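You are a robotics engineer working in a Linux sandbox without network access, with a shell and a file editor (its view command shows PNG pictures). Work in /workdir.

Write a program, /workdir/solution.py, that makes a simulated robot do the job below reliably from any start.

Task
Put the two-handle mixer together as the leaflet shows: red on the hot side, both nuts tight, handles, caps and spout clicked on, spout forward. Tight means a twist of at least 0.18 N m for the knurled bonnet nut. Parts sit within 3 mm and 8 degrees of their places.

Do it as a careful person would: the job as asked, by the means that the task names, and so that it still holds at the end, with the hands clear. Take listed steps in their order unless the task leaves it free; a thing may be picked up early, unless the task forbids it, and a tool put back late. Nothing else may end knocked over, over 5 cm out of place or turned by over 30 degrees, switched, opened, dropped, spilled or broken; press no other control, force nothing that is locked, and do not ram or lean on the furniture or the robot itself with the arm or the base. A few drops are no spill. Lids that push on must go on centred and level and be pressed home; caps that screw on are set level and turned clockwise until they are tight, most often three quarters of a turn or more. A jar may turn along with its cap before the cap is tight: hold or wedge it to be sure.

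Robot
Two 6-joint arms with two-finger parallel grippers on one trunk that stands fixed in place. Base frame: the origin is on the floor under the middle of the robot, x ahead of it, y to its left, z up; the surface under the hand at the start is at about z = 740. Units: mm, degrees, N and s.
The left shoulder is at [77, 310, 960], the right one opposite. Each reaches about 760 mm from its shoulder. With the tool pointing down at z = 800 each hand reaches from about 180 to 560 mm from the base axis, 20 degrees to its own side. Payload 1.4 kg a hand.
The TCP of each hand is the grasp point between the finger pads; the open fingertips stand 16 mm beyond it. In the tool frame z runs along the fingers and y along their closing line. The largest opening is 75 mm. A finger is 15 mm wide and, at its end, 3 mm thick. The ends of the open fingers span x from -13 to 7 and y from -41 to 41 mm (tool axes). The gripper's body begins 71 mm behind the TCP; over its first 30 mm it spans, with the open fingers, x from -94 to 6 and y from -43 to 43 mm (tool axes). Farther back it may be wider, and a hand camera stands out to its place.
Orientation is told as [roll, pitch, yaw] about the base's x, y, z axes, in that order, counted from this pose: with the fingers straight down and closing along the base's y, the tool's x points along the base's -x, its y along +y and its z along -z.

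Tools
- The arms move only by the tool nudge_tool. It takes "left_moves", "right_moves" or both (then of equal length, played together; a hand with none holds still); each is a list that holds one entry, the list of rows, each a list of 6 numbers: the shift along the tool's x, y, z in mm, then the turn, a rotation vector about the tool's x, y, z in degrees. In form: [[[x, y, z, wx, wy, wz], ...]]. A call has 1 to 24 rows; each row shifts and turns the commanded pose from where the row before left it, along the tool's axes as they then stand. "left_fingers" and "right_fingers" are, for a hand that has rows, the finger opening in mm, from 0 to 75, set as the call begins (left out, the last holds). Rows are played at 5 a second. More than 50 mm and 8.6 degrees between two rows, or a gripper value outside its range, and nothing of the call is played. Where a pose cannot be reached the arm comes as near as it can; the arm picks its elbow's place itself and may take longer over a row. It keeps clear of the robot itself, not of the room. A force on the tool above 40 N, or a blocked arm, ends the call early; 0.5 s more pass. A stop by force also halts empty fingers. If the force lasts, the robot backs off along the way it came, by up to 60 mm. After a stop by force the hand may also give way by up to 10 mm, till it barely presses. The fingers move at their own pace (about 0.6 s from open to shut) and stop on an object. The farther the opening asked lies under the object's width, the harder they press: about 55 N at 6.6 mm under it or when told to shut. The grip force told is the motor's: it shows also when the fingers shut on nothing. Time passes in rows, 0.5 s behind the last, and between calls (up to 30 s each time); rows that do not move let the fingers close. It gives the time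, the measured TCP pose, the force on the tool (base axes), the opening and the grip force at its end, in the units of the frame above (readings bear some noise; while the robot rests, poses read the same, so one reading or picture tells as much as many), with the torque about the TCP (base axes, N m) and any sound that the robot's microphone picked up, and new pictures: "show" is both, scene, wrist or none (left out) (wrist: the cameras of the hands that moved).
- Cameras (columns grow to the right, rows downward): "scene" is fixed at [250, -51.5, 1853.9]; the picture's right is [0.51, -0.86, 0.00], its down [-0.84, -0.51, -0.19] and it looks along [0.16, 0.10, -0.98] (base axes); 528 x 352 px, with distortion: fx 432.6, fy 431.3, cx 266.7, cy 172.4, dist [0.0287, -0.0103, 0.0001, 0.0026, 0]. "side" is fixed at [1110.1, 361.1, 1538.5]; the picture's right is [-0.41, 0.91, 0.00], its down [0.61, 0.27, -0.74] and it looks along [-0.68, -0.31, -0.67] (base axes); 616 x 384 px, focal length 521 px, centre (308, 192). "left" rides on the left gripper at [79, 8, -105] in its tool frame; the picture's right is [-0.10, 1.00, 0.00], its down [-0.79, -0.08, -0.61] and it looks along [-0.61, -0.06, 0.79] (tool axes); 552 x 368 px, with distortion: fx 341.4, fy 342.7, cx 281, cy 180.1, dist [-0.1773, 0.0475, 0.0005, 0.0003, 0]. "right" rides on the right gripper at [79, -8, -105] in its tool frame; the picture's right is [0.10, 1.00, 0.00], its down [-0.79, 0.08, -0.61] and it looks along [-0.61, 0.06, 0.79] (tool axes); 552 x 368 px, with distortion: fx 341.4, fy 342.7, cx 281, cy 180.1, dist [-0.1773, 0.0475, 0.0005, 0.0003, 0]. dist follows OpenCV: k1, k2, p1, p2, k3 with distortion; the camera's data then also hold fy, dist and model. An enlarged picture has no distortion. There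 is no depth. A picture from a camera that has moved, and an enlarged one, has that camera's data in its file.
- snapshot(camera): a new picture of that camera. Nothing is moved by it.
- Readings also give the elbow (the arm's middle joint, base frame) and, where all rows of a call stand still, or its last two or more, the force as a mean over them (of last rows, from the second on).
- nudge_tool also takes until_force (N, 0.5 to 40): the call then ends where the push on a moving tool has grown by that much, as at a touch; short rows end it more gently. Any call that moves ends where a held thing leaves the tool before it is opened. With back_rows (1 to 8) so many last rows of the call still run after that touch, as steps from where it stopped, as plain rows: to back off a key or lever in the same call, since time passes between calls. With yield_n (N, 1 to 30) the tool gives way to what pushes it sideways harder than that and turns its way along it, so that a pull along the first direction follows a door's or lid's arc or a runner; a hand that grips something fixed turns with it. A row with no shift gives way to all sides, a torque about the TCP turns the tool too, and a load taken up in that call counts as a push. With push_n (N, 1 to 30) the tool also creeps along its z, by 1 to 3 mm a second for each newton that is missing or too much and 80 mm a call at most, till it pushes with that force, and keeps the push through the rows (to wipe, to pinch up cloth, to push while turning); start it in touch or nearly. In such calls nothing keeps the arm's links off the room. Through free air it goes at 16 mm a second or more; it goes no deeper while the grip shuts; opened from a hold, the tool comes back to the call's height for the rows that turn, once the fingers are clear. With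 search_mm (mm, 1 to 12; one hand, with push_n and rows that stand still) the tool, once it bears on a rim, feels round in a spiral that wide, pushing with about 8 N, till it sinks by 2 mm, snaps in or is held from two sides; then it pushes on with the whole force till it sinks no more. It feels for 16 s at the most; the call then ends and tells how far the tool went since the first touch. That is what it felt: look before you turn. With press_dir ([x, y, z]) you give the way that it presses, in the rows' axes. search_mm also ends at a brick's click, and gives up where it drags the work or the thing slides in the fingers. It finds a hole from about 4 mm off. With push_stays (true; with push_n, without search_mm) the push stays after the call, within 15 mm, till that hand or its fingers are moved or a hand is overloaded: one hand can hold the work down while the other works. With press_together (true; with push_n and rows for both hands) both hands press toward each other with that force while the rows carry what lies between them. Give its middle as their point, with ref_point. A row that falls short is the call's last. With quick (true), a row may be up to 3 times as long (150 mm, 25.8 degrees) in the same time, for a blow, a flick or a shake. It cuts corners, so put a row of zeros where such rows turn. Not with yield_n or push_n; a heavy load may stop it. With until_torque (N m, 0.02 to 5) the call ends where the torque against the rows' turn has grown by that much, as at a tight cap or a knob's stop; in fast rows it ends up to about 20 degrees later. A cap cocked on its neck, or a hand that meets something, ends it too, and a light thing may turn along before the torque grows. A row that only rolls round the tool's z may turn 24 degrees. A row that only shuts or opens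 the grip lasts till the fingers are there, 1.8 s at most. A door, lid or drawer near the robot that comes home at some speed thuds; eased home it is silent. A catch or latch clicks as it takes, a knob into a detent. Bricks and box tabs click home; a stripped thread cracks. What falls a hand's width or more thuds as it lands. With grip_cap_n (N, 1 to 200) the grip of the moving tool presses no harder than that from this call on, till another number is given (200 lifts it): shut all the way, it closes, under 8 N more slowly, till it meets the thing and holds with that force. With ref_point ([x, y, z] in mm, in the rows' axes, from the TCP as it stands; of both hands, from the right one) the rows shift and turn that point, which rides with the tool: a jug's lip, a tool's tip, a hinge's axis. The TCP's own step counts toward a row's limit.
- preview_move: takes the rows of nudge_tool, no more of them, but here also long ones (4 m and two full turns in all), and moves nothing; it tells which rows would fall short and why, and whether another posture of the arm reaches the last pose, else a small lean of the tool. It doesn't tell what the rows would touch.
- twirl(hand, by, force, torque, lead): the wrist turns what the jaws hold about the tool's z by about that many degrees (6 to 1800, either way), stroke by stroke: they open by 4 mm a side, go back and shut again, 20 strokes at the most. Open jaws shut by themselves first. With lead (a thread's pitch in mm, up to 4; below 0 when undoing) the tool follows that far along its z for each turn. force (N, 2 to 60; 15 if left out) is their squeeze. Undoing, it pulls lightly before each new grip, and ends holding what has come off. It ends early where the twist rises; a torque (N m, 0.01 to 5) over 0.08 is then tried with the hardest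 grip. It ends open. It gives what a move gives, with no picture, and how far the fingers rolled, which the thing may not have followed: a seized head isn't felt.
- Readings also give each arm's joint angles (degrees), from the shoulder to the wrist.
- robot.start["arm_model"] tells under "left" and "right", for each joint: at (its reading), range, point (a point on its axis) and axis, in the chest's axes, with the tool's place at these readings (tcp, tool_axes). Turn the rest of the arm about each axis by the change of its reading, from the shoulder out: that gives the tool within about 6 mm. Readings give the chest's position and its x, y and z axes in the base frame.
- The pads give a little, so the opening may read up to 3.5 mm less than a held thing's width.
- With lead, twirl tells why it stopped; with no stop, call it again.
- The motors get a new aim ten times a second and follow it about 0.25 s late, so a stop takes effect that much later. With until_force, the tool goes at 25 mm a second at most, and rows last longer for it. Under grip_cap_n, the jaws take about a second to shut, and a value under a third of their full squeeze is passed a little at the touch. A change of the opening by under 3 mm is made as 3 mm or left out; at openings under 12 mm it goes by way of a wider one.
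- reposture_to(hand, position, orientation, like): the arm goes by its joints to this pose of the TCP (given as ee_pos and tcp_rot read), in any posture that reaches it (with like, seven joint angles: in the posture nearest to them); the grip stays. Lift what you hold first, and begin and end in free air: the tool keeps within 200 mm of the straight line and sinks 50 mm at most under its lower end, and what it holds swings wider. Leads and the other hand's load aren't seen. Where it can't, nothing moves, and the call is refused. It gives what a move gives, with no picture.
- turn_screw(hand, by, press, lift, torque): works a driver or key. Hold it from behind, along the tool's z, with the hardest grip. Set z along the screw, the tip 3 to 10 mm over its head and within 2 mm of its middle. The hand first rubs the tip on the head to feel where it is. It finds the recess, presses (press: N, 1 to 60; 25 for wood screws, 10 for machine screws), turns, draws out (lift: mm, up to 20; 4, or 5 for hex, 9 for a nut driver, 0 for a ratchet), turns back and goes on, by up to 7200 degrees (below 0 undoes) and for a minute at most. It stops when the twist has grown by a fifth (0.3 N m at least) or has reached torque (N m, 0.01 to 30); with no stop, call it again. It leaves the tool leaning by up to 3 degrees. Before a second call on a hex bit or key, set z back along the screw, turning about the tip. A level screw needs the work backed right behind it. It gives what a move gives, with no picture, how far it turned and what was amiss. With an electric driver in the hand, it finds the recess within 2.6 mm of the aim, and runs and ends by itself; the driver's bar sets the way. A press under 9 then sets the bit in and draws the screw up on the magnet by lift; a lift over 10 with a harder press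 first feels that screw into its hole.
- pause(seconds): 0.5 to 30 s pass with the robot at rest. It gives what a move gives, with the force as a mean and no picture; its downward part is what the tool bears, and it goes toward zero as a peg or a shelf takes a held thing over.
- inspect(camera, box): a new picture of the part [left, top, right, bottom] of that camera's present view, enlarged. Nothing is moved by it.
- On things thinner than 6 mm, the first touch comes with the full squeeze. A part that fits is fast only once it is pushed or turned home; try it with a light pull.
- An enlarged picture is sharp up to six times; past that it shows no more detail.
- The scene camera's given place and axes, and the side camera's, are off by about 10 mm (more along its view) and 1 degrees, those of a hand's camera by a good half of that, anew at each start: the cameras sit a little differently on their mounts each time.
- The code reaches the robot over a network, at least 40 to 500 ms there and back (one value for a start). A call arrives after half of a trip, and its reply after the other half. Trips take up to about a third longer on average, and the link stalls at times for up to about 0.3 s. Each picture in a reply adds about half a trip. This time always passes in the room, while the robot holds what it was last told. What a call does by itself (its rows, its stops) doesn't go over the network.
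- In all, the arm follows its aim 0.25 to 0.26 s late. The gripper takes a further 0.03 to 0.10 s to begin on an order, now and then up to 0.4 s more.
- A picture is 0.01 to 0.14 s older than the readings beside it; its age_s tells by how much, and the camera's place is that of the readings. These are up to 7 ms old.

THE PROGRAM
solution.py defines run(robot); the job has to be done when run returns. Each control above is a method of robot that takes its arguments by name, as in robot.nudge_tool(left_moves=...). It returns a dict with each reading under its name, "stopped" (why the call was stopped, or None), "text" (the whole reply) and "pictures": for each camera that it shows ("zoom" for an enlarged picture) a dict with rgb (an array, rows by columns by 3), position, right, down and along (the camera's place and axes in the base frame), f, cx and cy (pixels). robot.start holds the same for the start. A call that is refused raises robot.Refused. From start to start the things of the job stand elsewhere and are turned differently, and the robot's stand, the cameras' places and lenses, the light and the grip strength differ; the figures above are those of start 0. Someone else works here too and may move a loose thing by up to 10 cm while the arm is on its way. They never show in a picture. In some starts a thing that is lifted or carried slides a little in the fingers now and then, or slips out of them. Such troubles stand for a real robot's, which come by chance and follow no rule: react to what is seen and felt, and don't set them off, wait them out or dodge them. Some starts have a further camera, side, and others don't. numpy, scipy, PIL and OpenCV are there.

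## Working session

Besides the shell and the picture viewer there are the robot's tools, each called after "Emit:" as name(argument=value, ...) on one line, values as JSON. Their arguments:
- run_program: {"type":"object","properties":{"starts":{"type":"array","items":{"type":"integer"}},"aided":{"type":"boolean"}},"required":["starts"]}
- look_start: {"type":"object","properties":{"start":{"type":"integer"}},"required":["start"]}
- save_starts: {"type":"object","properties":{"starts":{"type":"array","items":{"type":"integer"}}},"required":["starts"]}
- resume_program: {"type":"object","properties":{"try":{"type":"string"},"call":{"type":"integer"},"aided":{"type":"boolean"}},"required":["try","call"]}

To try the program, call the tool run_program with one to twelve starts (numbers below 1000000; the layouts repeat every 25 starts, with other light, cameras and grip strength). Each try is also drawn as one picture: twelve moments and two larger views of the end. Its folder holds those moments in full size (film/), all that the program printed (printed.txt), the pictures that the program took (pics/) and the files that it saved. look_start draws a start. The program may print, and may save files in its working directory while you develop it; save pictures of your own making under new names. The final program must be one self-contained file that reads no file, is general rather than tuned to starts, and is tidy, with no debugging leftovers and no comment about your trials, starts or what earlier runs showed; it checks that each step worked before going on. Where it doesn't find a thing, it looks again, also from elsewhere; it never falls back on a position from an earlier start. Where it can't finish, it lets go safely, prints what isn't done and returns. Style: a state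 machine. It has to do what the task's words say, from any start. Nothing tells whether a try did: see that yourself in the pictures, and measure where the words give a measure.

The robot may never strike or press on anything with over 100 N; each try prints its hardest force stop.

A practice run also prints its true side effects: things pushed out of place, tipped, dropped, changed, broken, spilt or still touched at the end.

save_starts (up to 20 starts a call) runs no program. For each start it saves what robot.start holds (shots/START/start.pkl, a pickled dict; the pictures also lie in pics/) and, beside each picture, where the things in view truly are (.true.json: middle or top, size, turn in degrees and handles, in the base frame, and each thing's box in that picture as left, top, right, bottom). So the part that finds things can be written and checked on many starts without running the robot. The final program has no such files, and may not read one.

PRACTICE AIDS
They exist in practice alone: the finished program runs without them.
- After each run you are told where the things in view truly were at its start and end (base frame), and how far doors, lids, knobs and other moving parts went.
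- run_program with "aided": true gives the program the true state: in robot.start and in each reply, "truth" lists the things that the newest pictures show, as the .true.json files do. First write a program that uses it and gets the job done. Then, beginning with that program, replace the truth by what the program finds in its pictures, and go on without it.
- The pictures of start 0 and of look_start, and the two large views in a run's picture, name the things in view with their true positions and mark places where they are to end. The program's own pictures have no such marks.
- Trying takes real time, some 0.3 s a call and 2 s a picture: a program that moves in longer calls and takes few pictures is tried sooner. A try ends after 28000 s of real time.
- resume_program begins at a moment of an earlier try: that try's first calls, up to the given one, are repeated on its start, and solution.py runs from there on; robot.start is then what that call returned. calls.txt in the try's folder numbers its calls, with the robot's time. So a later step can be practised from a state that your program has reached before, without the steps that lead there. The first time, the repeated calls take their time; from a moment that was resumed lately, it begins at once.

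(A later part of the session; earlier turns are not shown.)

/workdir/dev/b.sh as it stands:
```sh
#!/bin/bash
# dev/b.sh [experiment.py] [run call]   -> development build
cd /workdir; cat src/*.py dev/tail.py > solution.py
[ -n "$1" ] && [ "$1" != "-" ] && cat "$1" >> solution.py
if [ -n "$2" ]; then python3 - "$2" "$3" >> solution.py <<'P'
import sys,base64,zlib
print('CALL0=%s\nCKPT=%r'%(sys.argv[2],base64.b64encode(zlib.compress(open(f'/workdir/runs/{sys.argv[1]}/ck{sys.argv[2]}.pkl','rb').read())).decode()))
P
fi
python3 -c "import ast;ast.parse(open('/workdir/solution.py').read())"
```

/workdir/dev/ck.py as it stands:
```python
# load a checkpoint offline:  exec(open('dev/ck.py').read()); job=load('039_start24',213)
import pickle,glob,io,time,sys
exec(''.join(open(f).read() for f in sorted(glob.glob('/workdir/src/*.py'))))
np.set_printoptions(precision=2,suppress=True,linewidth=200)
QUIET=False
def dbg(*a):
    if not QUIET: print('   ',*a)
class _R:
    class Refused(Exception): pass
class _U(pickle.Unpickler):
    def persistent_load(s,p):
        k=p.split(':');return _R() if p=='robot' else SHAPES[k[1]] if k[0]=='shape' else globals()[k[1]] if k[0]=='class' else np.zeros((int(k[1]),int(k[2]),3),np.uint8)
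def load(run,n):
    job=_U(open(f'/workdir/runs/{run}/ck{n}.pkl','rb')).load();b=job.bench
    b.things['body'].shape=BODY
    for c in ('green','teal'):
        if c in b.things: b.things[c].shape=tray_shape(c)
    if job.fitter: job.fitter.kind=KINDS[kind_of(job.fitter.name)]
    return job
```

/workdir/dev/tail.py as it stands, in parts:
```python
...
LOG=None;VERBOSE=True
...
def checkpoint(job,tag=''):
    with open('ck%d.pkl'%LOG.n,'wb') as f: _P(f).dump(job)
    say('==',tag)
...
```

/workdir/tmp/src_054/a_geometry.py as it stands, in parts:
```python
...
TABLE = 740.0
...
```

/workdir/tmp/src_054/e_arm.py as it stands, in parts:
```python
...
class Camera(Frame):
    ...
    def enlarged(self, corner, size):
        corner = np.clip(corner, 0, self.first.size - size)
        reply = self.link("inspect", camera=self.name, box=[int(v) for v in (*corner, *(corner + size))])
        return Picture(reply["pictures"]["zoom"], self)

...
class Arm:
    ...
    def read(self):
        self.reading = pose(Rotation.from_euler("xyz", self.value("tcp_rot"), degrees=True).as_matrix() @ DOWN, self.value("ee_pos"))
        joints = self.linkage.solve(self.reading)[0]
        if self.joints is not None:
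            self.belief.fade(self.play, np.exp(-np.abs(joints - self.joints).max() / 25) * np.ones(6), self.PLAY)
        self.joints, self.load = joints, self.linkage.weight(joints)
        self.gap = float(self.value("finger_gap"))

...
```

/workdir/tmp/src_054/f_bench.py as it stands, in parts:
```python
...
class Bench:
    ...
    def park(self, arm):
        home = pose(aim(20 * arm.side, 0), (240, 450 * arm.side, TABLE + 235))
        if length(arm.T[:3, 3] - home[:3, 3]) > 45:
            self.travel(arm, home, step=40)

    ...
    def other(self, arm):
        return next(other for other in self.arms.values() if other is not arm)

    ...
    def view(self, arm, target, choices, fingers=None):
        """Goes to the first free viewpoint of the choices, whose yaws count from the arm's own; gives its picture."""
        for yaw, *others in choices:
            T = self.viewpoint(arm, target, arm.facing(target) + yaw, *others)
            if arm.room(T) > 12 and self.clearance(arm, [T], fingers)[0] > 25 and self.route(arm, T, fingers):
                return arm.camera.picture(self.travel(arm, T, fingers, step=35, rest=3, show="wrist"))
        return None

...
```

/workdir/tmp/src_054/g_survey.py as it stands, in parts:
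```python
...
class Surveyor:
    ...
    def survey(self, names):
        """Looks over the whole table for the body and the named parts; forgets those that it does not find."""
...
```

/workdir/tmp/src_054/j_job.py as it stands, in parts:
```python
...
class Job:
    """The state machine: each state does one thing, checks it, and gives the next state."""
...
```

```bash
cd /workdir; cat > tmp/g1.py <<'P'
exec(open('dev/ck.py').read())
import os,json
rows={}
for n in sorted(int(x) for x in os.listdir('shots')):
    f=f'shots/{n}/pics/000_scene.true.json'
    if not os.path.exists(f) or not os.path.exists(f'shots/{n}/start.pkl'): continue
    d=pickle.load(open(f'shots/{n}/start.pkl','rb'))['pictures']['scene'];im=np.asarray(d['rgb']).astype(np.float32);r={}
    for t in json.load(open(f))['things']:
        l,u,rr,b=t['box'];c=im[max(u,0):b+1,max(l,0):rr+1];h,w=c.shape[:2];nm=t['name']
        if h<3 or w<3: continue
        mid=c[h//2-2:h//2+3,w//2-2:w//2+3].reshape(-1,3) if min(h,w)>5 else c.reshape(-1,3)
        red=((c[...,0]-c[...,1])/(c[...,0]+10));blue=((c[...,2]-c[...,1])/(c[...,2]+10))
        key=nm.split()[-1]+('H' if t['centre'][1]>-60 else 'C')
        if 'nut' in nm or 'seat' in nm: r[key]=1-mid.max(1).min()/255
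        elif any(k in nm for k in('cap','handle','cartridge')): r[key]=np.sort((red if key[-1]=='H' else blue).ravel())[-4:].mean()
        if 'tray' in nm:
            q=c[h//4:-h//4,w//4:-w//4].reshape(-1,3);r[key]=np.median((q.max(1)-q.min(1))/(q.max(1)+1))
        if 'body' in nm: r['lblR']=np.sort(red.ravel())[-20:].mean();r['lblB']=np.sort(blue.ravel())[-20:].mean()
    r['bright']=-np.median(im[100:250,150:380]);r['dark']=-r['bright'];r['steep']=-d['along'][2];rows[n]=r
keys=sorted({k for r in rows.values() for k in r})
for k in keys:
    v=sorted((r[k],n) for n,r in rows.items() if k in r);print(k,'median %.2f'%v[len(v)//2][0],' '.join('%d:%.2f'%(n,x) for x,n in v[:10]))
P
python3 tmp/g1.py
```

```text
Traceback (most recent call last):
  File "/workdir/tmp/g1.py", line 9, in <module>
    l,u,rr,b=t['box'];c=im[max(u,0):b+1,max(l,0):rr+1];h,w=c.shape[:2];nm=t['name']
             ~^^^^^^^
KeyError: 'box'
```

```bash
cd /workdir; sed -i "s/        l,u,rr,b=t\['box'\]/        if 'box' not in t: continue\n        l,u,rr,b=t['box']/" tmp/g1.py; python3 tmp/g1.py
```

```text
bright median -131.00 383:-199.00 256:-177.00 333:-176.00 7:-171.00 332:-170.00 295:-169.00 212:-167.00 294:-166.00 351:-164.00 375:-162.00
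capC median 0.36 332:0.12 369:0.19 375:0.19 294:0.20 257:0.21 255:0.23 208:0.23 330:0.23 250:0.24 201:0.25
capH median 0.61 208:0.39 5:0.45 367:0.47 22:0.50 376:0.51 283:0.51 20:0.52 13:0.52 330:0.52 383:0.52
cartridgeC median 0.26 24:-0.04 367:-0.03 379:-0.00 282:0.00 356:0.00 352:0.03 274:0.03 281:0.03 332:0.04 353:0.04
cartridgeH median 0.60 5:0.35 371:0.37 346:0.37 354:0.41 244:0.44 221:0.44 295:0.45 237:0.46 269:0.46 2:0.47
dark median 131.00 210:91.00 390:96.00 363:104.00 367:104.00 218:105.00 209:106.00 259:106.00 386:106.00 221:107.00 10:108.00
handleC median 0.31 235:0.09 335:0.11 258:0.11 257:0.12 238:0.13 372:0.13 342:0.13 332:0.14 345:0.15 294:0.16
handleH median 0.72 350:0.44 367:0.51 212:0.54 208:0.55 16:0.58 283:0.58 228:0.58 20:0.58 19:0.60 362:0.61
lblB median 0.30 390:0.02 343:0.06 205:0.10 218:0.15 208:0.17 375:0.19 235:0.21 335:0.21 5:0.21 283:0.21
lblR median 0.50 217:0.36 5:0.37 357:0.37 377:0.39 345:0.39 202:0.39 371:0.40 372:0.40 376:0.41 381:0.41
nutC median 0.99 345:0.69 5:0.83 332:0.83 382:0.84 375:0.85 16:0.87 361:0.87 19:0.87 217:0.87 354:0.87
nutH median 0.98 208:0.82 13:0.85 283:0.86 367:0.91 241:0.92 379:0.93 228:0.94 350:0.94 356:0.94 22:0.95
seatC median 0.94 5:0.80 352:0.82 13:0.84 208:0.85 332:0.85 235:0.85 283:0.85 16:0.86 356:0.86 377:0.86
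seatH median 0.93 13:0.77 375:0.81 333:0.82 203:0.82 245:0.82 258:0.82 381:0.82 292:0.83 342:0.83 208:0.83
steep median 0.97 392:0.91 228:0.91 263:0.92 362:0.92 384:0.92 212:0.92 337:0.92 209:0.93 283:0.93 350:0.93
trayC median 0.66 345:0.55 342:0.56 258:0.58 292:0.58 332:0.59 382:0.59 236:0.60 294:0.60 275:0.60 208:0.61
trayH median 0.46 267:0.07 393:0.34 260:0.41 330:0.41 10:0.42 251:0.42 335:0.42 377:0.42 235:0.42 230:0.42
```

```bash
cd /workdir; cat > dev/x23.py <<'P'

def pack(p): return dict(T=p.camera.T,data=p.data,png=cv2.imencode('.png',p.raw)[1])
def main(R):
    job=Job(R);b=job.bench;state=job.survey;out={}
    try:
        while job.studied is None:
            state=state()
            if job.surveyor.pictures and 'first' not in out: out['first']=[pack(p) for p in job.surveyor.pictures]
        job.survey();checkpoint(job,'DATA');out['ck']=LOG.n
        out['tiles']=[pack(p) for p in job.surveyor.pictures];out['looks']=[]
    except Trouble as t:
        print('Trouble',t);out['first']=[pack(p) for p in job.surveyor.pictures];out['looks']=[]
    for arm in b.arms.values():
        b.park(b.other(arm))
        for x,y in [(480,250),(330,250)]:
            views=[(yaw*arm.side,lean,380) for lean in range(-10,40,10) for yaw in (0,-40,40)]
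            if b.view(arm,np.array([x,y*arm.side,TABLE]),views,75):
                out['looks'].append(pack(arm.camera.enlarged((0,0),arm.camera.first.size)))
    pickle.dump(out,open('data.pkl','wb'))
P
dev/b.sh dev/x23.py
```

```text
(no output)
```

Emit:
run_program(starts=[332,215,208,345,375,294,257,235,390,258,367,343], aided=true)

```text
start 332: the program ran to its end; ended at 80 s after 60 calls; force stops 0; side effects: none; picture: runs/065_start332/film.png
truly, at the start (base frame, mm): faucet body middle [519.0, -95.0, 783.0], turned 18.0 degrees; rubber seat middle [425.0, 136.0, 749.0], turned 63.0 degrees; hot cartridge middle [600.0, 180.0, 775.0], turned -90.0 degrees; cover bell middle [525.0, 240.0, 768.0], turned -90.0 degrees; rubber seat middle [445.0, -430.0, 749.0], turned -90.0 degrees; cold cartridge middle [600.0, -365.0, 775.0], turned -90.0 degrees; cover bell middle [525.0, -310.0, 768.0], turned -90.0 degrees; drain lift rod middle [600.0, 110.0, 794.0], turned -90.0 degrees; knurled bonnet nut middle [382.0, 61.0, 748.0], turned 120.0 degrees; red banded handle middle [531.0, 92.0, 759.0], turned -70.0 degrees; hot index cap middle [330.0, 312.0, 748.0], turned 46.0 degrees; knurled bonnet nut middle [450.0, -370.0, 752.0], turned -90.0 degrees; blue banded handle middle [525.0, -390.0, 759.0], turned -90.0 degrees; cold index cap middle [384.0, -348.0, 748.0], turned -13.0 degrees; faucet spout middle [564.0, -435.0, 801.0], turned -90.0 degrees; faucet fittings tray middle [525.0, -370.0, 754.0], turned -90.0 degrees
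truly, at the end (base frame, mm): faucet body middle [519.0, -95.0, 783.0], turned 18.0 degrees; rubber seat middle [425.0, 136.0, 749.0], turned 63.0 degrees; hot cartridge middle [600.0, 180.0, 775.0], turned -90.0 degrees; cover bell middle [525.0, 240.0, 768.0], turned -90.0 degrees; rubber seat middle [445.0, -430.0, 749.0], turned -90.0 degrees; cold cartridge middle [600.0, -365.0, 775.0], turned -90.0 degrees; cover bell middle [525.0, -310.0, 768.0], turned -90.0 degrees; drain lift rod middle [600.0, 110.0, 794.0], turned -90.0 degrees; knurled bonnet nut middle [382.0, 61.0, 748.0], turned 120.0 degrees; red banded handle middle [531.0, 92.0, 759.0], turned -70.0 degrees; hot index cap middle [330.0, 312.0, 748.0], turned 46.0 degrees; knurled bonnet nut middle [450.0, -370.0, 752.0], turned -90.0 degrees; blue banded handle middle [525.0, -390.0, 759.0], turned -90.0 degrees; cold index cap middle [384.0, -348.0, 748.0], turned -13.0 degrees; faucet spout middle [564.0, -435.0, 801.0], turned -90.0 degrees; faucet fittings tray middle [525.0, -370.0, 754.0], turned -90.0 degrees

calls 60 real 134 s cpu 17

start 215: the program ran to its end; ended at 99 s after 59 calls; force stops 0; side effects: none; picture: runs/065_start215/film.png
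truly, at the start (base frame, mm): faucet body middle [561.0, 20.0, 783.0], turned -90.0 degrees; rubber seat middle [378.0, 168.0, 745.0], turned -157.0 degrees; hot cartridge middle [600.0, 280.0, 775.0], turned -90.0 degrees; cover bell middle [525.0, 340.0, 768.0], turned -90.0 degrees; rubber seat middle [445.0, -330.0, 749.0], turned -90.0 degrees; cold cartridge middle [600.0, -265.0, 775.0], turned -90.0 degrees; cover bell middle [525.0, -210.0, 768.0], turned -90.0 degrees; drain lift rod middle [600.0, 210.0, 794.0], turned -90.0 degrees; knurled bonnet nut middle [444.0, 261.0, 752.0], turned -10.0 degrees; red banded handle middle [512.0, 222.0, 759.0], turned 114.0 degrees; hot index cap middle [304.0, 412.0, 748.0], turned -157.0 degrees; knurled bonnet nut middle [424.0, -257.0, 752.0], turned -13.0 degrees; blue banded handle middle [525.0, -290.0, 759.0], turned -90.0 degrees; cold index cap middle [296.0, -166.0, 748.0], turned 82.0 degrees; faucet spout middle [564.0, -335.0, 801.0], turned -90.0 degrees; faucet fittings tray middle [525.0, -270.0, 754.0], turned -90.0 degrees
truly, at the end (base frame, mm): faucet body middle [561.0, 20.0, 783.0], turned -90.0 degrees; rubber seat middle [378.0, 168.0, 745.0], turned -157.0 degrees; hot cartridge middle [600.0, 280.0, 775.0], turned -90.0 degrees; cover bell middle [525.0, 340.0, 768.0], turned -90.0 degrees; rubber seat middle [445.0, -330.0, 749.0], turned -90.0 degrees; cold cartridge middle [600.0, -265.0, 775.0], turned -90.0 degrees; cover bell middle [525.0, -210.0, 768.0], turned -90.0 degrees; drain lift rod middle [600.0, 210.0, 794.0], turned -90.0 degrees; knurled bonnet nut middle [444.0, 261.0, 752.0], turned -10.0 degrees; red banded handle middle [512.0, 222.0, 759.0], turned 114.0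 degrees; hot index cap middle [304.0, 412.0, 748.0], turned -157.0 degrees; knurled bonnet nut middle [424.0, -257.0, 752.0], turned -13.0 degrees; blue banded handle middle [525.0, -290.0, 759.0], turned -90.0 degrees; cold index cap middle [296.0, -166.0, 748.0], turned 82.0 degrees; faucet spout middle [564.0, -335.0, 801.0], turned -90.0 degrees; faucet tray middle [525.0, 280.0, 754.0], turned -90.0 degrees

calls 59 real 142 s cpu 17

start 208: the program ran to its end; ended at 67 s after 58 calls; force stops 0; side effects: none; picture: runs/065_start208/film.png
truly, at the start (base frame, mm): faucet body middle [532.0, 11.0, 783.0], turned -82.0 degrees; rubber seat middle [375.0, 165.0, 745.0], turned 30.0 degrees; hot cartridge middle [618.0, 285.0, 775.0], turned -93.0 degrees; cover bell middle [546.0, 349.0, 768.0], turned -93.0 degrees; rubber seat middle [445.0, -330.0, 749.0], turned -90.0 degrees; cold cartridge middle [600.0, -265.0, 775.0], turned -90.0 degrees; cover bell middle [525.0, -210.0, 768.0], turned -90.0 degrees; drain lift rod middle [613.0, 215.0, 794.0], turned -93.0 degrees; knurled bonnet nut middle [453.0, 277.0, 752.0], turned 80.0 degrees; red banded handle middle [546.0, 200.0, 759.0], turned -170.0 degrees; hot index cap middle [453.0, 378.0, 752.0], turned 22.0 degrees; knurled bonnet nut middle [383.0, -297.0, 748.0], turned -100.0 degrees; blue banded handle middle [525.0, -290.0, 759.0], turned -90.0 degrees; cold index cap middle [464.0, -235.0, 752.0], turned 40.0 degrees; faucet spout middle [564.0, -335.0, 801.0], turned -90.0 degrees; faucet fittings tray middle [525.0, -270.0, 754.0], turned -90.0 degrees
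truly, at the end (base frame, mm): faucet body middle [532.0, 11.0, 783.0], turned -82.0 degrees; rubber seat middle [375.0, 165.0, 745.0], turned 30.0 degrees; hot cartridge middle [618.0, 285.0, 775.0], turned -93.0 degrees; cover bell middle [546.0, 349.0, 768.0], turned -93.0 degrees; rubber seat middle [445.0, -330.0, 749.0], turned -90.0 degrees; cold cartridge middle [600.0, -265.0, 775.0], turned -90.0 degrees; cover bell middle [525.0, -210.0, 768.0], turned -90.0 degrees; drain lift rod middle [613.0, 215.0, 794.0], turned -93.0 degrees; knurled bonnet nut middle [453.0, 277.0, 752.0], turned 80.0 degrees; red banded handle middle [546.0, 200.0, 759.0], turned -170.0 degrees; hot index cap middle [453.0, 378.0, 752.0], turned 22.0 degrees; knurled bonnet nut middle [383.0, -297.0, 748.0], turned -100.0 degrees; blue banded handle middle [525.0, -290.0, 759.0], turned -90.0 degrees; cold index cap middle [464.0, -235.0, 752.0], turned 40.0 degrees; faucet spout middle [564.0, -335.0, 801.0], turned -90.0 degrees; faucet fittings tray middle [525.0, -270.0, 754.0], turned -90.0 degrees

calls 58 real 118 s cpu 16

start 345: the program ran to its end; ended at 92 s after 60 calls; force stops 0; side effects: none; picture: runs/065_start345/film.png
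truly, at the start (base frame, mm): faucet body middle [521.0, -73.0, 783.0], turned 47.0 degrees; rubber seat middle [376.0, 102.0, 745.0], turned -23.0 degrees; hot cartridge middle [600.0, 180.0, 775.0], turned -90.0 degrees; cover bell middle [525.0, 240.0, 768.0], turned -90.0 degrees; rubber seat middle [445.0, -430.0, 749.0], turned -90.0 degrees; cold cartridge middle [600.0, -365.0, 775.0], turned -90.0 degrees; cover bell middle [525.0, -310.0, 768.0], turned -90.0 degrees; drain lift rod middle [600.0, 110.0, 794.0], turned -90.0 degrees; knurled bonnet nut middle [293.0, 200.0, 748.0], turned 154.0 degrees; red banded handle middle [512.0, 154.0, 759.0], turned 81.0 degrees; hot index cap middle [370.0, 236.0, 748.0], turned -109.0 degrees; knurled bonnet nut middle [383.0, -335.0, 748.0], turned 7.0 degrees; blue banded handle middle [525.0, -390.0, 759.0], turned -90.0 degrees; cold index cap middle [466.0, -240.0, 748.0], turned 147.0 degrees; faucet spout middle [564.0, -435.0, 801.0], turned -90.0 degrees; faucet fittings tray middle [525.0, -370.0, 754.0], turned -90.0 degrees
truly, at the end (base frame, mm): faucet body middle [521.0, -73.0, 783.0], turned 47.0 degrees; rubber seat middle [376.0, 102.0, 745.0], turned -23.0 degrees; hot cartridge middle [600.0, 180.0, 775.0], turned -90.0 degrees; cover bell middle [525.0, 240.0, 768.0], turned -90.0 degrees; rubber seat middle [445.0, -430.0, 749.0], turned -90.0 degrees; cold cartridge middle [600.0, -365.0, 775.0], turned -90.0 degrees; cover bell middle [525.0, -310.0, 768.0], turned -90.0 degrees; drain lift rod middle [600.0, 110.0, 794.0], turned -90.0 degrees; knurled bonnet nut middle [293.0, 200.0, 748.0], turned 154.0 degrees; red banded handle middle [512.0, 154.0, 759.0], turned 81.0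 degrees; hot index cap middle [370.0, 236.0, 748.0], turned -109.0 degrees; knurled bonnet nut middle [383.0, -335.0, 748.0], turned 7.0 degrees; blue banded handle middle [525.0, -390.0, 759.0], turned -90.0 degrees; cold index cap middle [466.0, -240.0, 748.0], turned 147.0 degrees; faucet spout middle [564.0, -435.0, 801.0], turned -90.0 degrees; faucet fittings tray middle [525.0, -370.0, 754.0], turned -90.0 degrees

calls 60 real 137 s cpu 18

start 375: the program ran to its end; ended at 89 s after 59 calls; force stops 0; side effects: none; picture: runs/065_start375/film.png
truly, at the start (base frame, mm): faucet body middle [537.0, -52.0, 783.0], turned -128.0 degrees; rubber seat middle [442.0, 146.0, 749.0], turned -10.0 degrees; hot cartridge middle [600.0, 230.0, 775.0], turned -90.0 degrees; cover bell middle [525.0, 290.0, 768.0], turned -90.0 degrees; rubber seat middle [445.0, -380.0, 749.0], turned -90.0 degrees; cold cartridge middle [600.0, -315.0, 775.0], turned -90.0 degrees; cover bell middle [525.0, -260.0, 768.0], turned -90.0 degrees; drain lift rod middle [600.0, 160.0, 794.0], turned -90.0 degrees; knurled bonnet nut middle [441.0, 205.0, 752.0], turned 18.0 degrees; red banded handle middle [529.0, 220.0, 759.0], turned 28.0 degrees; hot index cap middle [459.0, 366.0, 748.0], turned 37.0 degrees; knurled bonnet nut middle [383.0, -313.0, 748.0], turned 151.0 degrees; blue banded handle middle [525.0, -340.0, 759.0], turned -90.0 degrees; cold index cap middle [465.0, -280.0, 752.0], turned 140.0 degrees; faucet spout middle [564.0, -385.0, 801.0], turned -90.0 degrees; faucet tray middle [525.0, 230.0, 754.0], turned -90.0 degrees
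truly, at the end (base frame, mm): faucet body middle [537.0, -52.0, 783.0], turned -128.0 degrees; rubber seat middle [442.0, 146.0, 749.0], turned -10.0 degrees; hot cartridge middle [600.0, 230.0, 775.0], turned -90.0 degrees; cover bell middle [525.0, 290.0, 768.0], turned -90.0 degrees; rubber seat middle [445.0, -380.0, 749.0], turned -90.0 degrees; cold cartridge middle [600.0, -315.0, 775.0], turned -90.0 degrees; cover bell middle [525.0, -260.0, 768.0], turned -90.0 degrees; drain lift rod middle [600.0, 160.0, 794.0], turned -90.0 degrees; knurled bonnet nut middle [441.0, 205.0, 752.0], turned 18.0 degrees; red banded handle middle [529.0, 220.0, 759.0], turned 28.0 degrees; hot index cap middle [459.0, 366.0, 748.0], turned 37.0 degrees; knurled bonnet nut middle [383.0, -313.0, 748.0], turned 151.0 degrees; blue banded handle middle [525.0, -340.0, 759.0], turned -90.0 degrees; cold index cap middle [465.0, -280.0, 752.0], turned 140.0 degrees; faucet spout middle [564.0, -385.0, 801.0], turned -90.0 degrees; faucet fittings tray middle [525.0, -320.0, 754.0], turned -90.0 degrees

calls 59 real 140 s cpu 16

start 294: the program ran to its end; ended at 79 s after 60 calls; force stops 0; side effects: none; picture: runs/065_start294/film.png
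truly, at the start (base frame, mm): faucet body middle [529.0, -125.0, 783.0], turned -151.0 degrees; rubber seat middle [434.0, 142.0, 749.0], turned 104.0 degrees; hot cartridge middle [600.0, 180.0, 775.0], turned -90.0 degrees; cover bell middle [525.0, 240.0, 768.0], turned -90.0 degrees; rubber seat middle [446.0, -427.0, 749.0], turned -90.0 degrees; cold cartridge middle [602.0, -363.0, 775.0], turned -90.0 degrees; cover bell middle [527.0, -307.0, 768.0], turned -90.0 degrees; drain lift rod middle [600.0, 110.0, 794.0], turned -90.0 degrees; knurled bonnet nut middle [377.0, 92.0, 748.0], turned -147.0 degrees; red banded handle middle [525.0, 160.0, 759.0], turned -90.0 degrees; hot index cap middle [362.0, 327.0, 748.0], turned -22.0 degrees; knurled bonnet nut middle [430.0, -288.0, 752.0], turned 164.0 degrees; blue banded handle middle [526.0, -387.0, 759.0], turned -90.0 degrees; cold index cap middle [383.0, -366.0, 748.0], turned 106.0 degrees; faucet spout middle [565.0, -433.0, 801.0], turned -90.0 degrees; faucet fittings tray middle [527.0, -367.0, 754.0], turned -91.0 degrees
truly, at the end (base frame, mm): faucet body middle [529.0, -125.0, 783.0], turned -151.0 degrees; rubber seat middle [434.0, 142.0, 749.0], turned 104.0 degrees; hot cartridge middle [600.0, 180.0, 775.0], turned -90.0 degrees; cover bell middle [525.0, 240.0, 768.0], turned -90.0 degrees; rubber seat middle [446.0, -427.0, 749.0], turned -90.0 degrees; cold cartridge middle [602.0, -363.0, 775.0], turned -90.0 degrees; cover bell middle [527.0, -307.0, 768.0], turned -90.0 degrees; drain lift rod middle [600.0, 110.0, 794.0], turned -90.0 degrees; knurled bonnet nut middle [377.0, 92.0, 748.0], turned -147.0 degrees; red banded handle middle [525.0, 160.0, 759.0], turned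 -90.0 degrees; hot index cap middle [362.0, 327.0, 748.0], turned -22.0 degrees; knurled bonnet nut middle [430.0, -288.0, 752.0], turned 164.0 degrees; blue banded handle middle [526.0, -387.0, 759.0], turned -90.0 degrees; cold index cap middle [383.0, -366.0, 748.0], turned 106.0 degrees; faucet spout middle [565.0, -433.0, 801.0], turned -90.0 degrees; faucet fittings tray middle [527.0, -367.0, 754.0], turned -91.0 degrees

calls 60 real 126 s cpu 17

start 257: the program ran to its end; ended at 75 s after 60 calls; force stops 0; side effects: none; picture: runs/065_start257/film.png
truly, at the start (base frame, mm): faucet body middle [519.0, -95.0, 783.0], turned 18.0 degrees; rubber seat middle [425.0, 136.0, 749.0], turned 63.0 degrees; hot cartridge middle [600.0, 180.0, 775.0], turned -90.0 degrees; cover bell middle [525.0, 240.0, 768.0], turned -90.0 degrees; rubber seat middle [445.0, -430.0, 749.0], turned -90.0 degrees; cold cartridge middle [600.0, -365.0, 775.0], turned -90.0 degrees; cover bell middle [525.0, -310.0, 768.0], turned -90.0 degrees; drain lift rod middle [600.0, 110.0, 794.0], turned -90.0 degrees; knurled bonnet nut middle [382.0, 61.0, 748.0], turned 120.0 degrees; red banded handle middle [531.0, 92.0, 759.0], turned -70.0 degrees; hot index cap middle [330.0, 312.0, 748.0], turned 46.0 degrees; knurled bonnet nut middle [450.0, -370.0, 752.0], turned -90.0 degrees; blue banded handle middle [525.0, -390.0, 759.0], turned -90.0 degrees; cold index cap middle [385.0, -348.0, 748.0], turned -13.0 degrees; faucet spout middle [564.0, -435.0, 801.0], turned -90.0 degrees; faucet fittings tray middle [525.0, -370.0, 754.0], turned -90.0 degrees
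truly, at the end (base frame, mm): faucet body middle [519.0, -95.0, 783.0], turned 18.0 degrees; rubber seat middle [425.0, 136.0, 749.0], turned 63.0 degrees; hot cartridge middle [600.0, 180.0, 775.0], turned -90.0 degrees; cover bell middle [525.0, 240.0, 768.0], turned -90.0 degrees; rubber seat middle [445.0, -430.0, 749.0], turned -90.0 degrees; cold cartridge middle [600.0, -365.0, 775.0], turned -90.0 degrees; cover bell middle [525.0, -310.0, 768.0], turned -90.0 degrees; drain lift rod middle [600.0, 110.0, 794.0], turned -90.0 degrees; knurled bonnet nut middle [382.0, 61.0, 748.0], turned 120.0 degrees; red banded handle middle [531.0, 92.0, 759.0], turned -70.0 degrees; hot index cap middle [330.0, 312.0, 748.0], turned 46.0 degrees; knurled bonnet nut middle [450.0, -370.0, 752.0], turned -90.0 degrees; blue banded handle middle [525.0, -390.0, 759.0], turned -90.0 degrees; cold index cap middle [385.0, -348.0, 748.0], turned -13.0 degrees; faucet spout middle [564.0, -435.0, 801.0], turned -90.0 degrees; faucet fittings tray middle [525.0, -370.0, 754.0], turned -90.0 degrees

calls 60 real 117 s cpu 17

start 235: the program ran to its end; ended at 88 s after 57 calls; force stops 0; side effects: none; picture: runs/065_start235/film.png
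truly, at the start (base frame, mm): faucet body middle [527.0, 17.0, 783.0], turned -102.0 degrees; rubber seat middle [385.0, 189.0, 745.0], turned -92.0 degrees; hot cartridge middle [606.0, 278.0, 775.0], turned -91.0 degrees; cover bell middle [532.0, 339.0, 768.0], turned -91.0 degrees; rubber seat middle [445.0, -332.0, 749.0], turned -87.0 degrees; cold cartridge middle [597.0, -260.0, 775.0], turned -87.0 degrees; cover bell middle [519.0, -208.0, 768.0], turned -87.0 degrees; drain lift rod middle [605.0, 208.0, 794.0], turned -91.0 degrees; knurled bonnet nut middle [378.0, 283.0, 748.0], turned -65.0 degrees; red banded handle middle [530.0, 259.0, 759.0], turned -91.0 degrees; hot index cap middle [374.0, 426.0, 748.0], turned 28.0 degrees; knurled bonnet nut middle [466.0, -248.0, 752.0], turned 4.0 degrees; blue banded handle middle [523.0, -288.0, 759.0], turned -87.0 degrees; cold index cap middle [423.0, -191.0, 752.0], turned 7.0 degrees; faucet spout middle [564.0, -331.0, 801.0], turned -87.0 degrees; faucet tray middle [531.0, 279.0, 754.0], turned -91.0 degrees
truly, at the end (base frame, mm): faucet body middle [527.0, 17.0, 783.0], turned -102.0 degrees; rubber seat middle [385.0, 189.0, 745.0], turned -92.0 degrees; hot cartridge middle [606.0, 278.0, 775.0], turned -91.0 degrees; cover bell middle [532.0, 339.0, 768.0], turned -91.0 degrees; rubber seat middle [445.0, -332.0, 749.0], turned -87.0 degrees; cold cartridge middle [597.0, -260.0, 775.0], turned -87.0 degrees; cover bell middle [519.0, -208.0, 768.0], turned -87.0 degrees; drain lift rod middle [605.0, 208.0, 794.0], turned -91.0 degrees; knurled bonnet nut middle [378.0, 283.0, 748.0], turned -65.0 degrees; red banded handle middle [530.0, 259.0, 759.0], turned -91.0 degrees; hot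 index cap middle [374.0, 426.0, 748.0], turned 28.0 degrees; knurled bonnet nut middle [466.0, -248.0, 752.0], turned 4.0 degrees; blue banded handle middle [523.0, -288.0, 759.0], turned -87.0 degrees; cold index cap middle [423.0, -191.0, 752.0], turned 7.0 degrees; faucet spout middle [564.0, -331.0, 801.0], turned -87.0 degrees; faucet fittings tray middle [522.0, -268.0, 754.0], turned -87.0 degrees

calls 57 real 132 s cpu 16

start 390: the program ran to its end; ended at 73 s after 58 calls; force stops 0; side effects: none; picture: runs/065_start390/film.png
truly, at the start (base frame, mm): faucet body middle [561.0, 20.0, 783.0], turned -90.0 degrees; rubber seat middle [378.0, 168.0, 745.0], turned -157.0 degrees; hot cartridge middle [600.0, 280.0, 775.0], turned -90.0 degrees; cover bell middle [525.0, 340.0, 768.0], turned -90.0 degrees; rubber seat middle [445.0, -330.0, 749.0], turned -90.0 degrees; cold cartridge middle [600.0, -265.0, 775.0], turned -90.0 degrees; cover bell middle [525.0, -210.0, 768.0], turned -90.0 degrees; drain lift rod middle [600.0, 210.0, 794.0], turned -90.0 degrees; knurled bonnet nut middle [444.0, 261.0, 752.0], turned -10.0 degrees; red banded handle middle [512.0, 222.0, 759.0], turned 114.0 degrees; hot index cap middle [304.0, 412.0, 748.0], turned -157.0 degrees; knurled bonnet nut middle [424.0, -257.0, 752.0], turned -13.0 degrees; blue banded handle middle [525.0, -290.0, 759.0], turned -90.0 degrees; cold index cap middle [296.0, -166.0, 748.0], turned 82.0 degrees; faucet spout middle [564.0, -335.0, 801.0], turned -90.0 degrees; faucet fittings tray middle [525.0, -270.0, 754.0], turned -90.0 degrees
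truly, at the end (base frame, mm): faucet body middle [561.0, 20.0, 783.0], turned -90.0 degrees; rubber seat middle [378.0, 168.0, 745.0], turned -157.0 degrees; hot cartridge middle [600.0, 280.0, 775.0], turned -90.0 degrees; cover bell middle [525.0, 340.0, 768.0], turned -90.0 degrees; rubber seat middle [445.0, -330.0, 749.0], turned -90.0 degrees; cold cartridge middle [600.0, -265.0, 775.0], turned -90.0 degrees; cover bell middle [525.0, -210.0, 768.0], turned -90.0 degrees; drain lift rod middle [600.0, 210.0, 794.0], turned -90.0 degrees; knurled bonnet nut middle [444.0, 261.0, 752.0], turned -10.0 degrees; red banded handle middle [512.0, 222.0, 759.0], turned 114.0 degrees; hot index cap middle [304.0, 412.0, 748.0], turned -157.0 degrees; knurled bonnet nut middle [424.0, -257.0, 752.0], turned -13.0 degrees; blue banded handle middle [525.0, -290.0, 759.0], turned -90.0 degrees; cold index cap middle [296.0, -166.0, 748.0], turned 82.0 degrees; faucet spout middle [564.0, -335.0, 801.0], turned -90.0 degrees; faucet fittings tray middle [525.0, -270.0, 754.0], turned -90.0 degrees

calls 58 real 117 s cpu 18

start 258: the program ran to its end; ended at 74 s after 58 calls; force stops 0; side effects: none; picture: runs/065_start258/film.png
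truly, at the start (base frame, mm): faucet body middle [532.0, 11.0, 783.0], turned -82.0 degrees; rubber seat middle [375.0, 165.0, 745.0], turned 30.0 degrees; hot cartridge middle [618.0, 285.0, 775.0], turned -93.0 degrees; cover bell middle [546.0, 349.0, 768.0], turned -93.0 degrees; rubber seat middle [445.0, -330.0, 749.0], turned -90.0 degrees; cold cartridge middle [600.0, -265.0, 775.0], turned -90.0 degrees; cover bell middle [525.0, -210.0, 768.0], turned -90.0 degrees; drain lift rod middle [613.0, 215.0, 794.0], turned -93.0 degrees; knurled bonnet nut middle [453.0, 277.0, 752.0], turned 80.0 degrees; red banded handle middle [546.0, 200.0, 759.0], turned -170.0 degrees; hot index cap middle [453.0, 378.0, 752.0], turned 22.0 degrees; knurled bonnet nut middle [383.0, -297.0, 748.0], turned -100.0 degrees; blue banded handle middle [525.0, -290.0, 759.0], turned -90.0 degrees; cold index cap middle [464.0, -235.0, 752.0], turned 40.0 degrees; faucet spout middle [564.0, -335.0, 801.0], turned -90.0 degrees; faucet fittings tray middle [525.0, -270.0, 754.0], turned -90.0 degrees
truly, at the end (base frame, mm): faucet body middle [532.0, 11.0, 783.0], turned -82.0 degrees; rubber seat middle [375.0, 165.0, 745.0], turned 30.0 degrees; hot cartridge middle [618.0, 285.0, 775.0], turned -93.0 degrees; cover bell middle [546.0, 349.0, 768.0], turned -93.0 degrees; rubber seat middle [445.0, -330.0, 749.0], turned -90.0 degrees; cold cartridge middle [600.0, -265.0, 775.0], turned -90.0 degrees; cover bell middle [525.0, -210.0, 768.0], turned -90.0 degrees; drain lift rod middle [613.0, 215.0, 794.0], turned -93.0 degrees; knurled bonnet nut middle [453.0, 277.0, 752.0], turned 80.0 degrees; red banded handle middle [546.0, 200.0, 759.0], turned -170.0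 degrees; hot index cap middle [453.0, 378.0, 752.0], turned 22.0 degrees; knurled bonnet nut middle [383.0, -297.0, 748.0], turned -100.0 degrees; blue banded handle middle [525.0, -290.0, 759.0], turned -90.0 degrees; cold index cap middle [464.0, -235.0, 752.0], turned 40.0 degrees; faucet spout middle [564.0, -335.0, 801.0], turned -90.0 degrees; faucet fittings tray middle [525.0, -270.0, 754.0], turned -90.0 degrees

calls 58 real 116 s cpu 16

start 367: the program ran to its end; ended at 86 s after 58 calls; force stops 0; side effects: none; picture: runs/065_start367/film.png
truly, at the start (base frame, mm): faucet body middle [500.0, 67.0, 783.0], turned -85.0 degrees; rubber seat middle [382.0, 187.0, 745.0], turned 121.0 degrees; hot cartridge middle [604.0, 335.0, 775.0], turned -93.0 degrees; cover bell middle [533.0, 399.0, 768.0], turned -93.0 degrees; rubber seat middle [445.0, -280.0, 749.0], turned -90.0 degrees; cold cartridge middle [600.0, -215.0, 775.0], turned -90.0 degrees; cover bell middle [525.0, -160.0, 768.0], turned -90.0 degrees; drain lift rod middle [600.0, 265.0, 794.0], turned -93.0 degrees; knurled bonnet nut middle [444.0, 315.0, 752.0], turned 3.0 degrees; red banded handle middle [526.0, 254.0, 759.0], turned -77.0 degrees; hot index cap middle [261.0, 343.0, 748.0], turned 106.0 degrees; knurled bonnet nut middle [380.0, -183.0, 748.0], turned 176.0 degrees; blue banded handle middle [525.0, -240.0, 759.0], turned -90.0 degrees; cold index cap middle [424.0, -125.0, 752.0], turned -31.0 degrees; faucet spout middle [564.0, -285.0, 801.0], turned -90.0 degrees; faucet tray middle [529.0, 339.0, 754.0], turned -93.0 degrees
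truly, at the end (base frame, mm): faucet body middle [500.0, 67.0, 783.0], turned -85.0 degrees; rubber seat middle [382.0, 187.0, 745.0], turned 121.0 degrees; hot cartridge middle [604.0, 335.0, 775.0], turned -93.0 degrees; cover bell middle [533.0, 399.0, 768.0], turned -93.0 degrees; rubber seat middle [445.0, -280.0, 749.0], turned -90.0 degrees; cold cartridge middle [600.0, -215.0, 775.0], turned -90.0 degrees; cover bell middle [525.0, -160.0, 768.0], turned -90.0 degrees; drain lift rod middle [600.0, 265.0, 794.0], turned -93.0 degrees; knurled bonnet nut middle [444.0, 315.0, 752.0], turned 3.0 degrees; red banded handle middle [526.0, 254.0, 759.0], turned -77.0 degrees; hot index cap middle [261.0, 343.0, 748.0], turned 106.0 degrees; knurled bonnet nut middle [380.0, -183.0, 748.0], turned 176.0 degrees; blue banded handle middle [525.0, -240.0, 759.0], turned -90.0 degrees; cold index cap middle [424.0, -125.0, 752.0], turned -31.0 degrees; faucet spout middle [564.0, -285.0, 801.0], turned -90.0 degrees; faucet fittings tray middle [525.0, -220.0, 754.0], turned -90.0 degrees

calls 58 real 138 s cpu 16

start 343: the program ran to its end; ended at 91 s after 58 calls; force stops 0; side effects: none; picture: runs/065_start343/film.png
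truly, at the start (base frame, mm): faucet body middle [517.0, 10.0, 783.0], turned -95.0 degrees; rubber seat middle [394.0, 147.0, 745.0], turned -125.0 degrees; hot cartridge middle [613.0, 286.0, 775.0], turned -90.0 degrees; cover bell middle [539.0, 346.0, 768.0], turned -90.0 degrees; rubber seat middle [445.0, -330.0, 749.0], turned -90.0 degrees; cold cartridge middle [600.0, -265.0, 775.0], turned -90.0 degrees; cover bell middle [525.0, -210.0, 768.0], turned -90.0 degrees; drain lift rod middle [613.0, 216.0, 794.0], turned -90.0 degrees; knurled bonnet nut middle [441.0, 274.0, 752.0], turned 127.0 degrees; red banded handle middle [556.0, 199.0, 759.0], turned 116.0 degrees; hot index cap middle [288.0, 326.0, 748.0], turned -94.0 degrees; knurled bonnet nut middle [342.0, -133.0, 748.0], turned 101.0 degrees; blue banded handle middle [525.0, -290.0, 759.0], turned -90.0 degrees; cold index cap middle [425.0, -276.0, 752.0], turned 86.0 degrees; faucet spout middle [564.0, -335.0, 801.0], turned -90.0 degrees; faucet fittings tray middle [525.0, -270.0, 754.0], turned -90.0 degrees
truly, at the end (base frame, mm): faucet body middle [517.0, 10.0, 783.0], turned -95.0 degrees; rubber seat middle [394.0, 147.0, 745.0], turned -125.0 degrees; hot cartridge middle [613.0, 286.0, 775.0], turned -90.0 degrees; cover bell middle [539.0, 346.0, 768.0], turned -90.0 degrees; rubber seat middle [445.0, -330.0, 749.0], turned -90.0 degrees; cold cartridge middle [600.0, -265.0, 775.0], turned -90.0 degrees; cover bell middle [525.0, -210.0, 768.0], turned -90.0 degrees; drain lift rod middle [613.0, 216.0, 794.0], turned -90.0 degrees; knurled bonnet nut middle [441.0, 274.0, 752.0], turned 127.0 degrees; red banded handle middle [556.0, 199.0, 759.0], turned 116.0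 degrees; hot index cap middle [288.0, 326.0, 748.0], turned -94.0 degrees; knurled bonnet nut middle [342.0, -133.0, 748.0], turned 101.0 degrees; blue banded handle middle [525.0, -290.0, 759.0], turned -90.0 degrees; cold index cap middle [425.0, -276.0, 752.0], turned 86.0 degrees; faucet spout middle [564.0, -335.0, 801.0], turned -90.0 degrees; faucet fittings tray middle [525.0, -270.0, 754.0], turned -90.0 degrees

calls 58 real 127 s cpu 15
```

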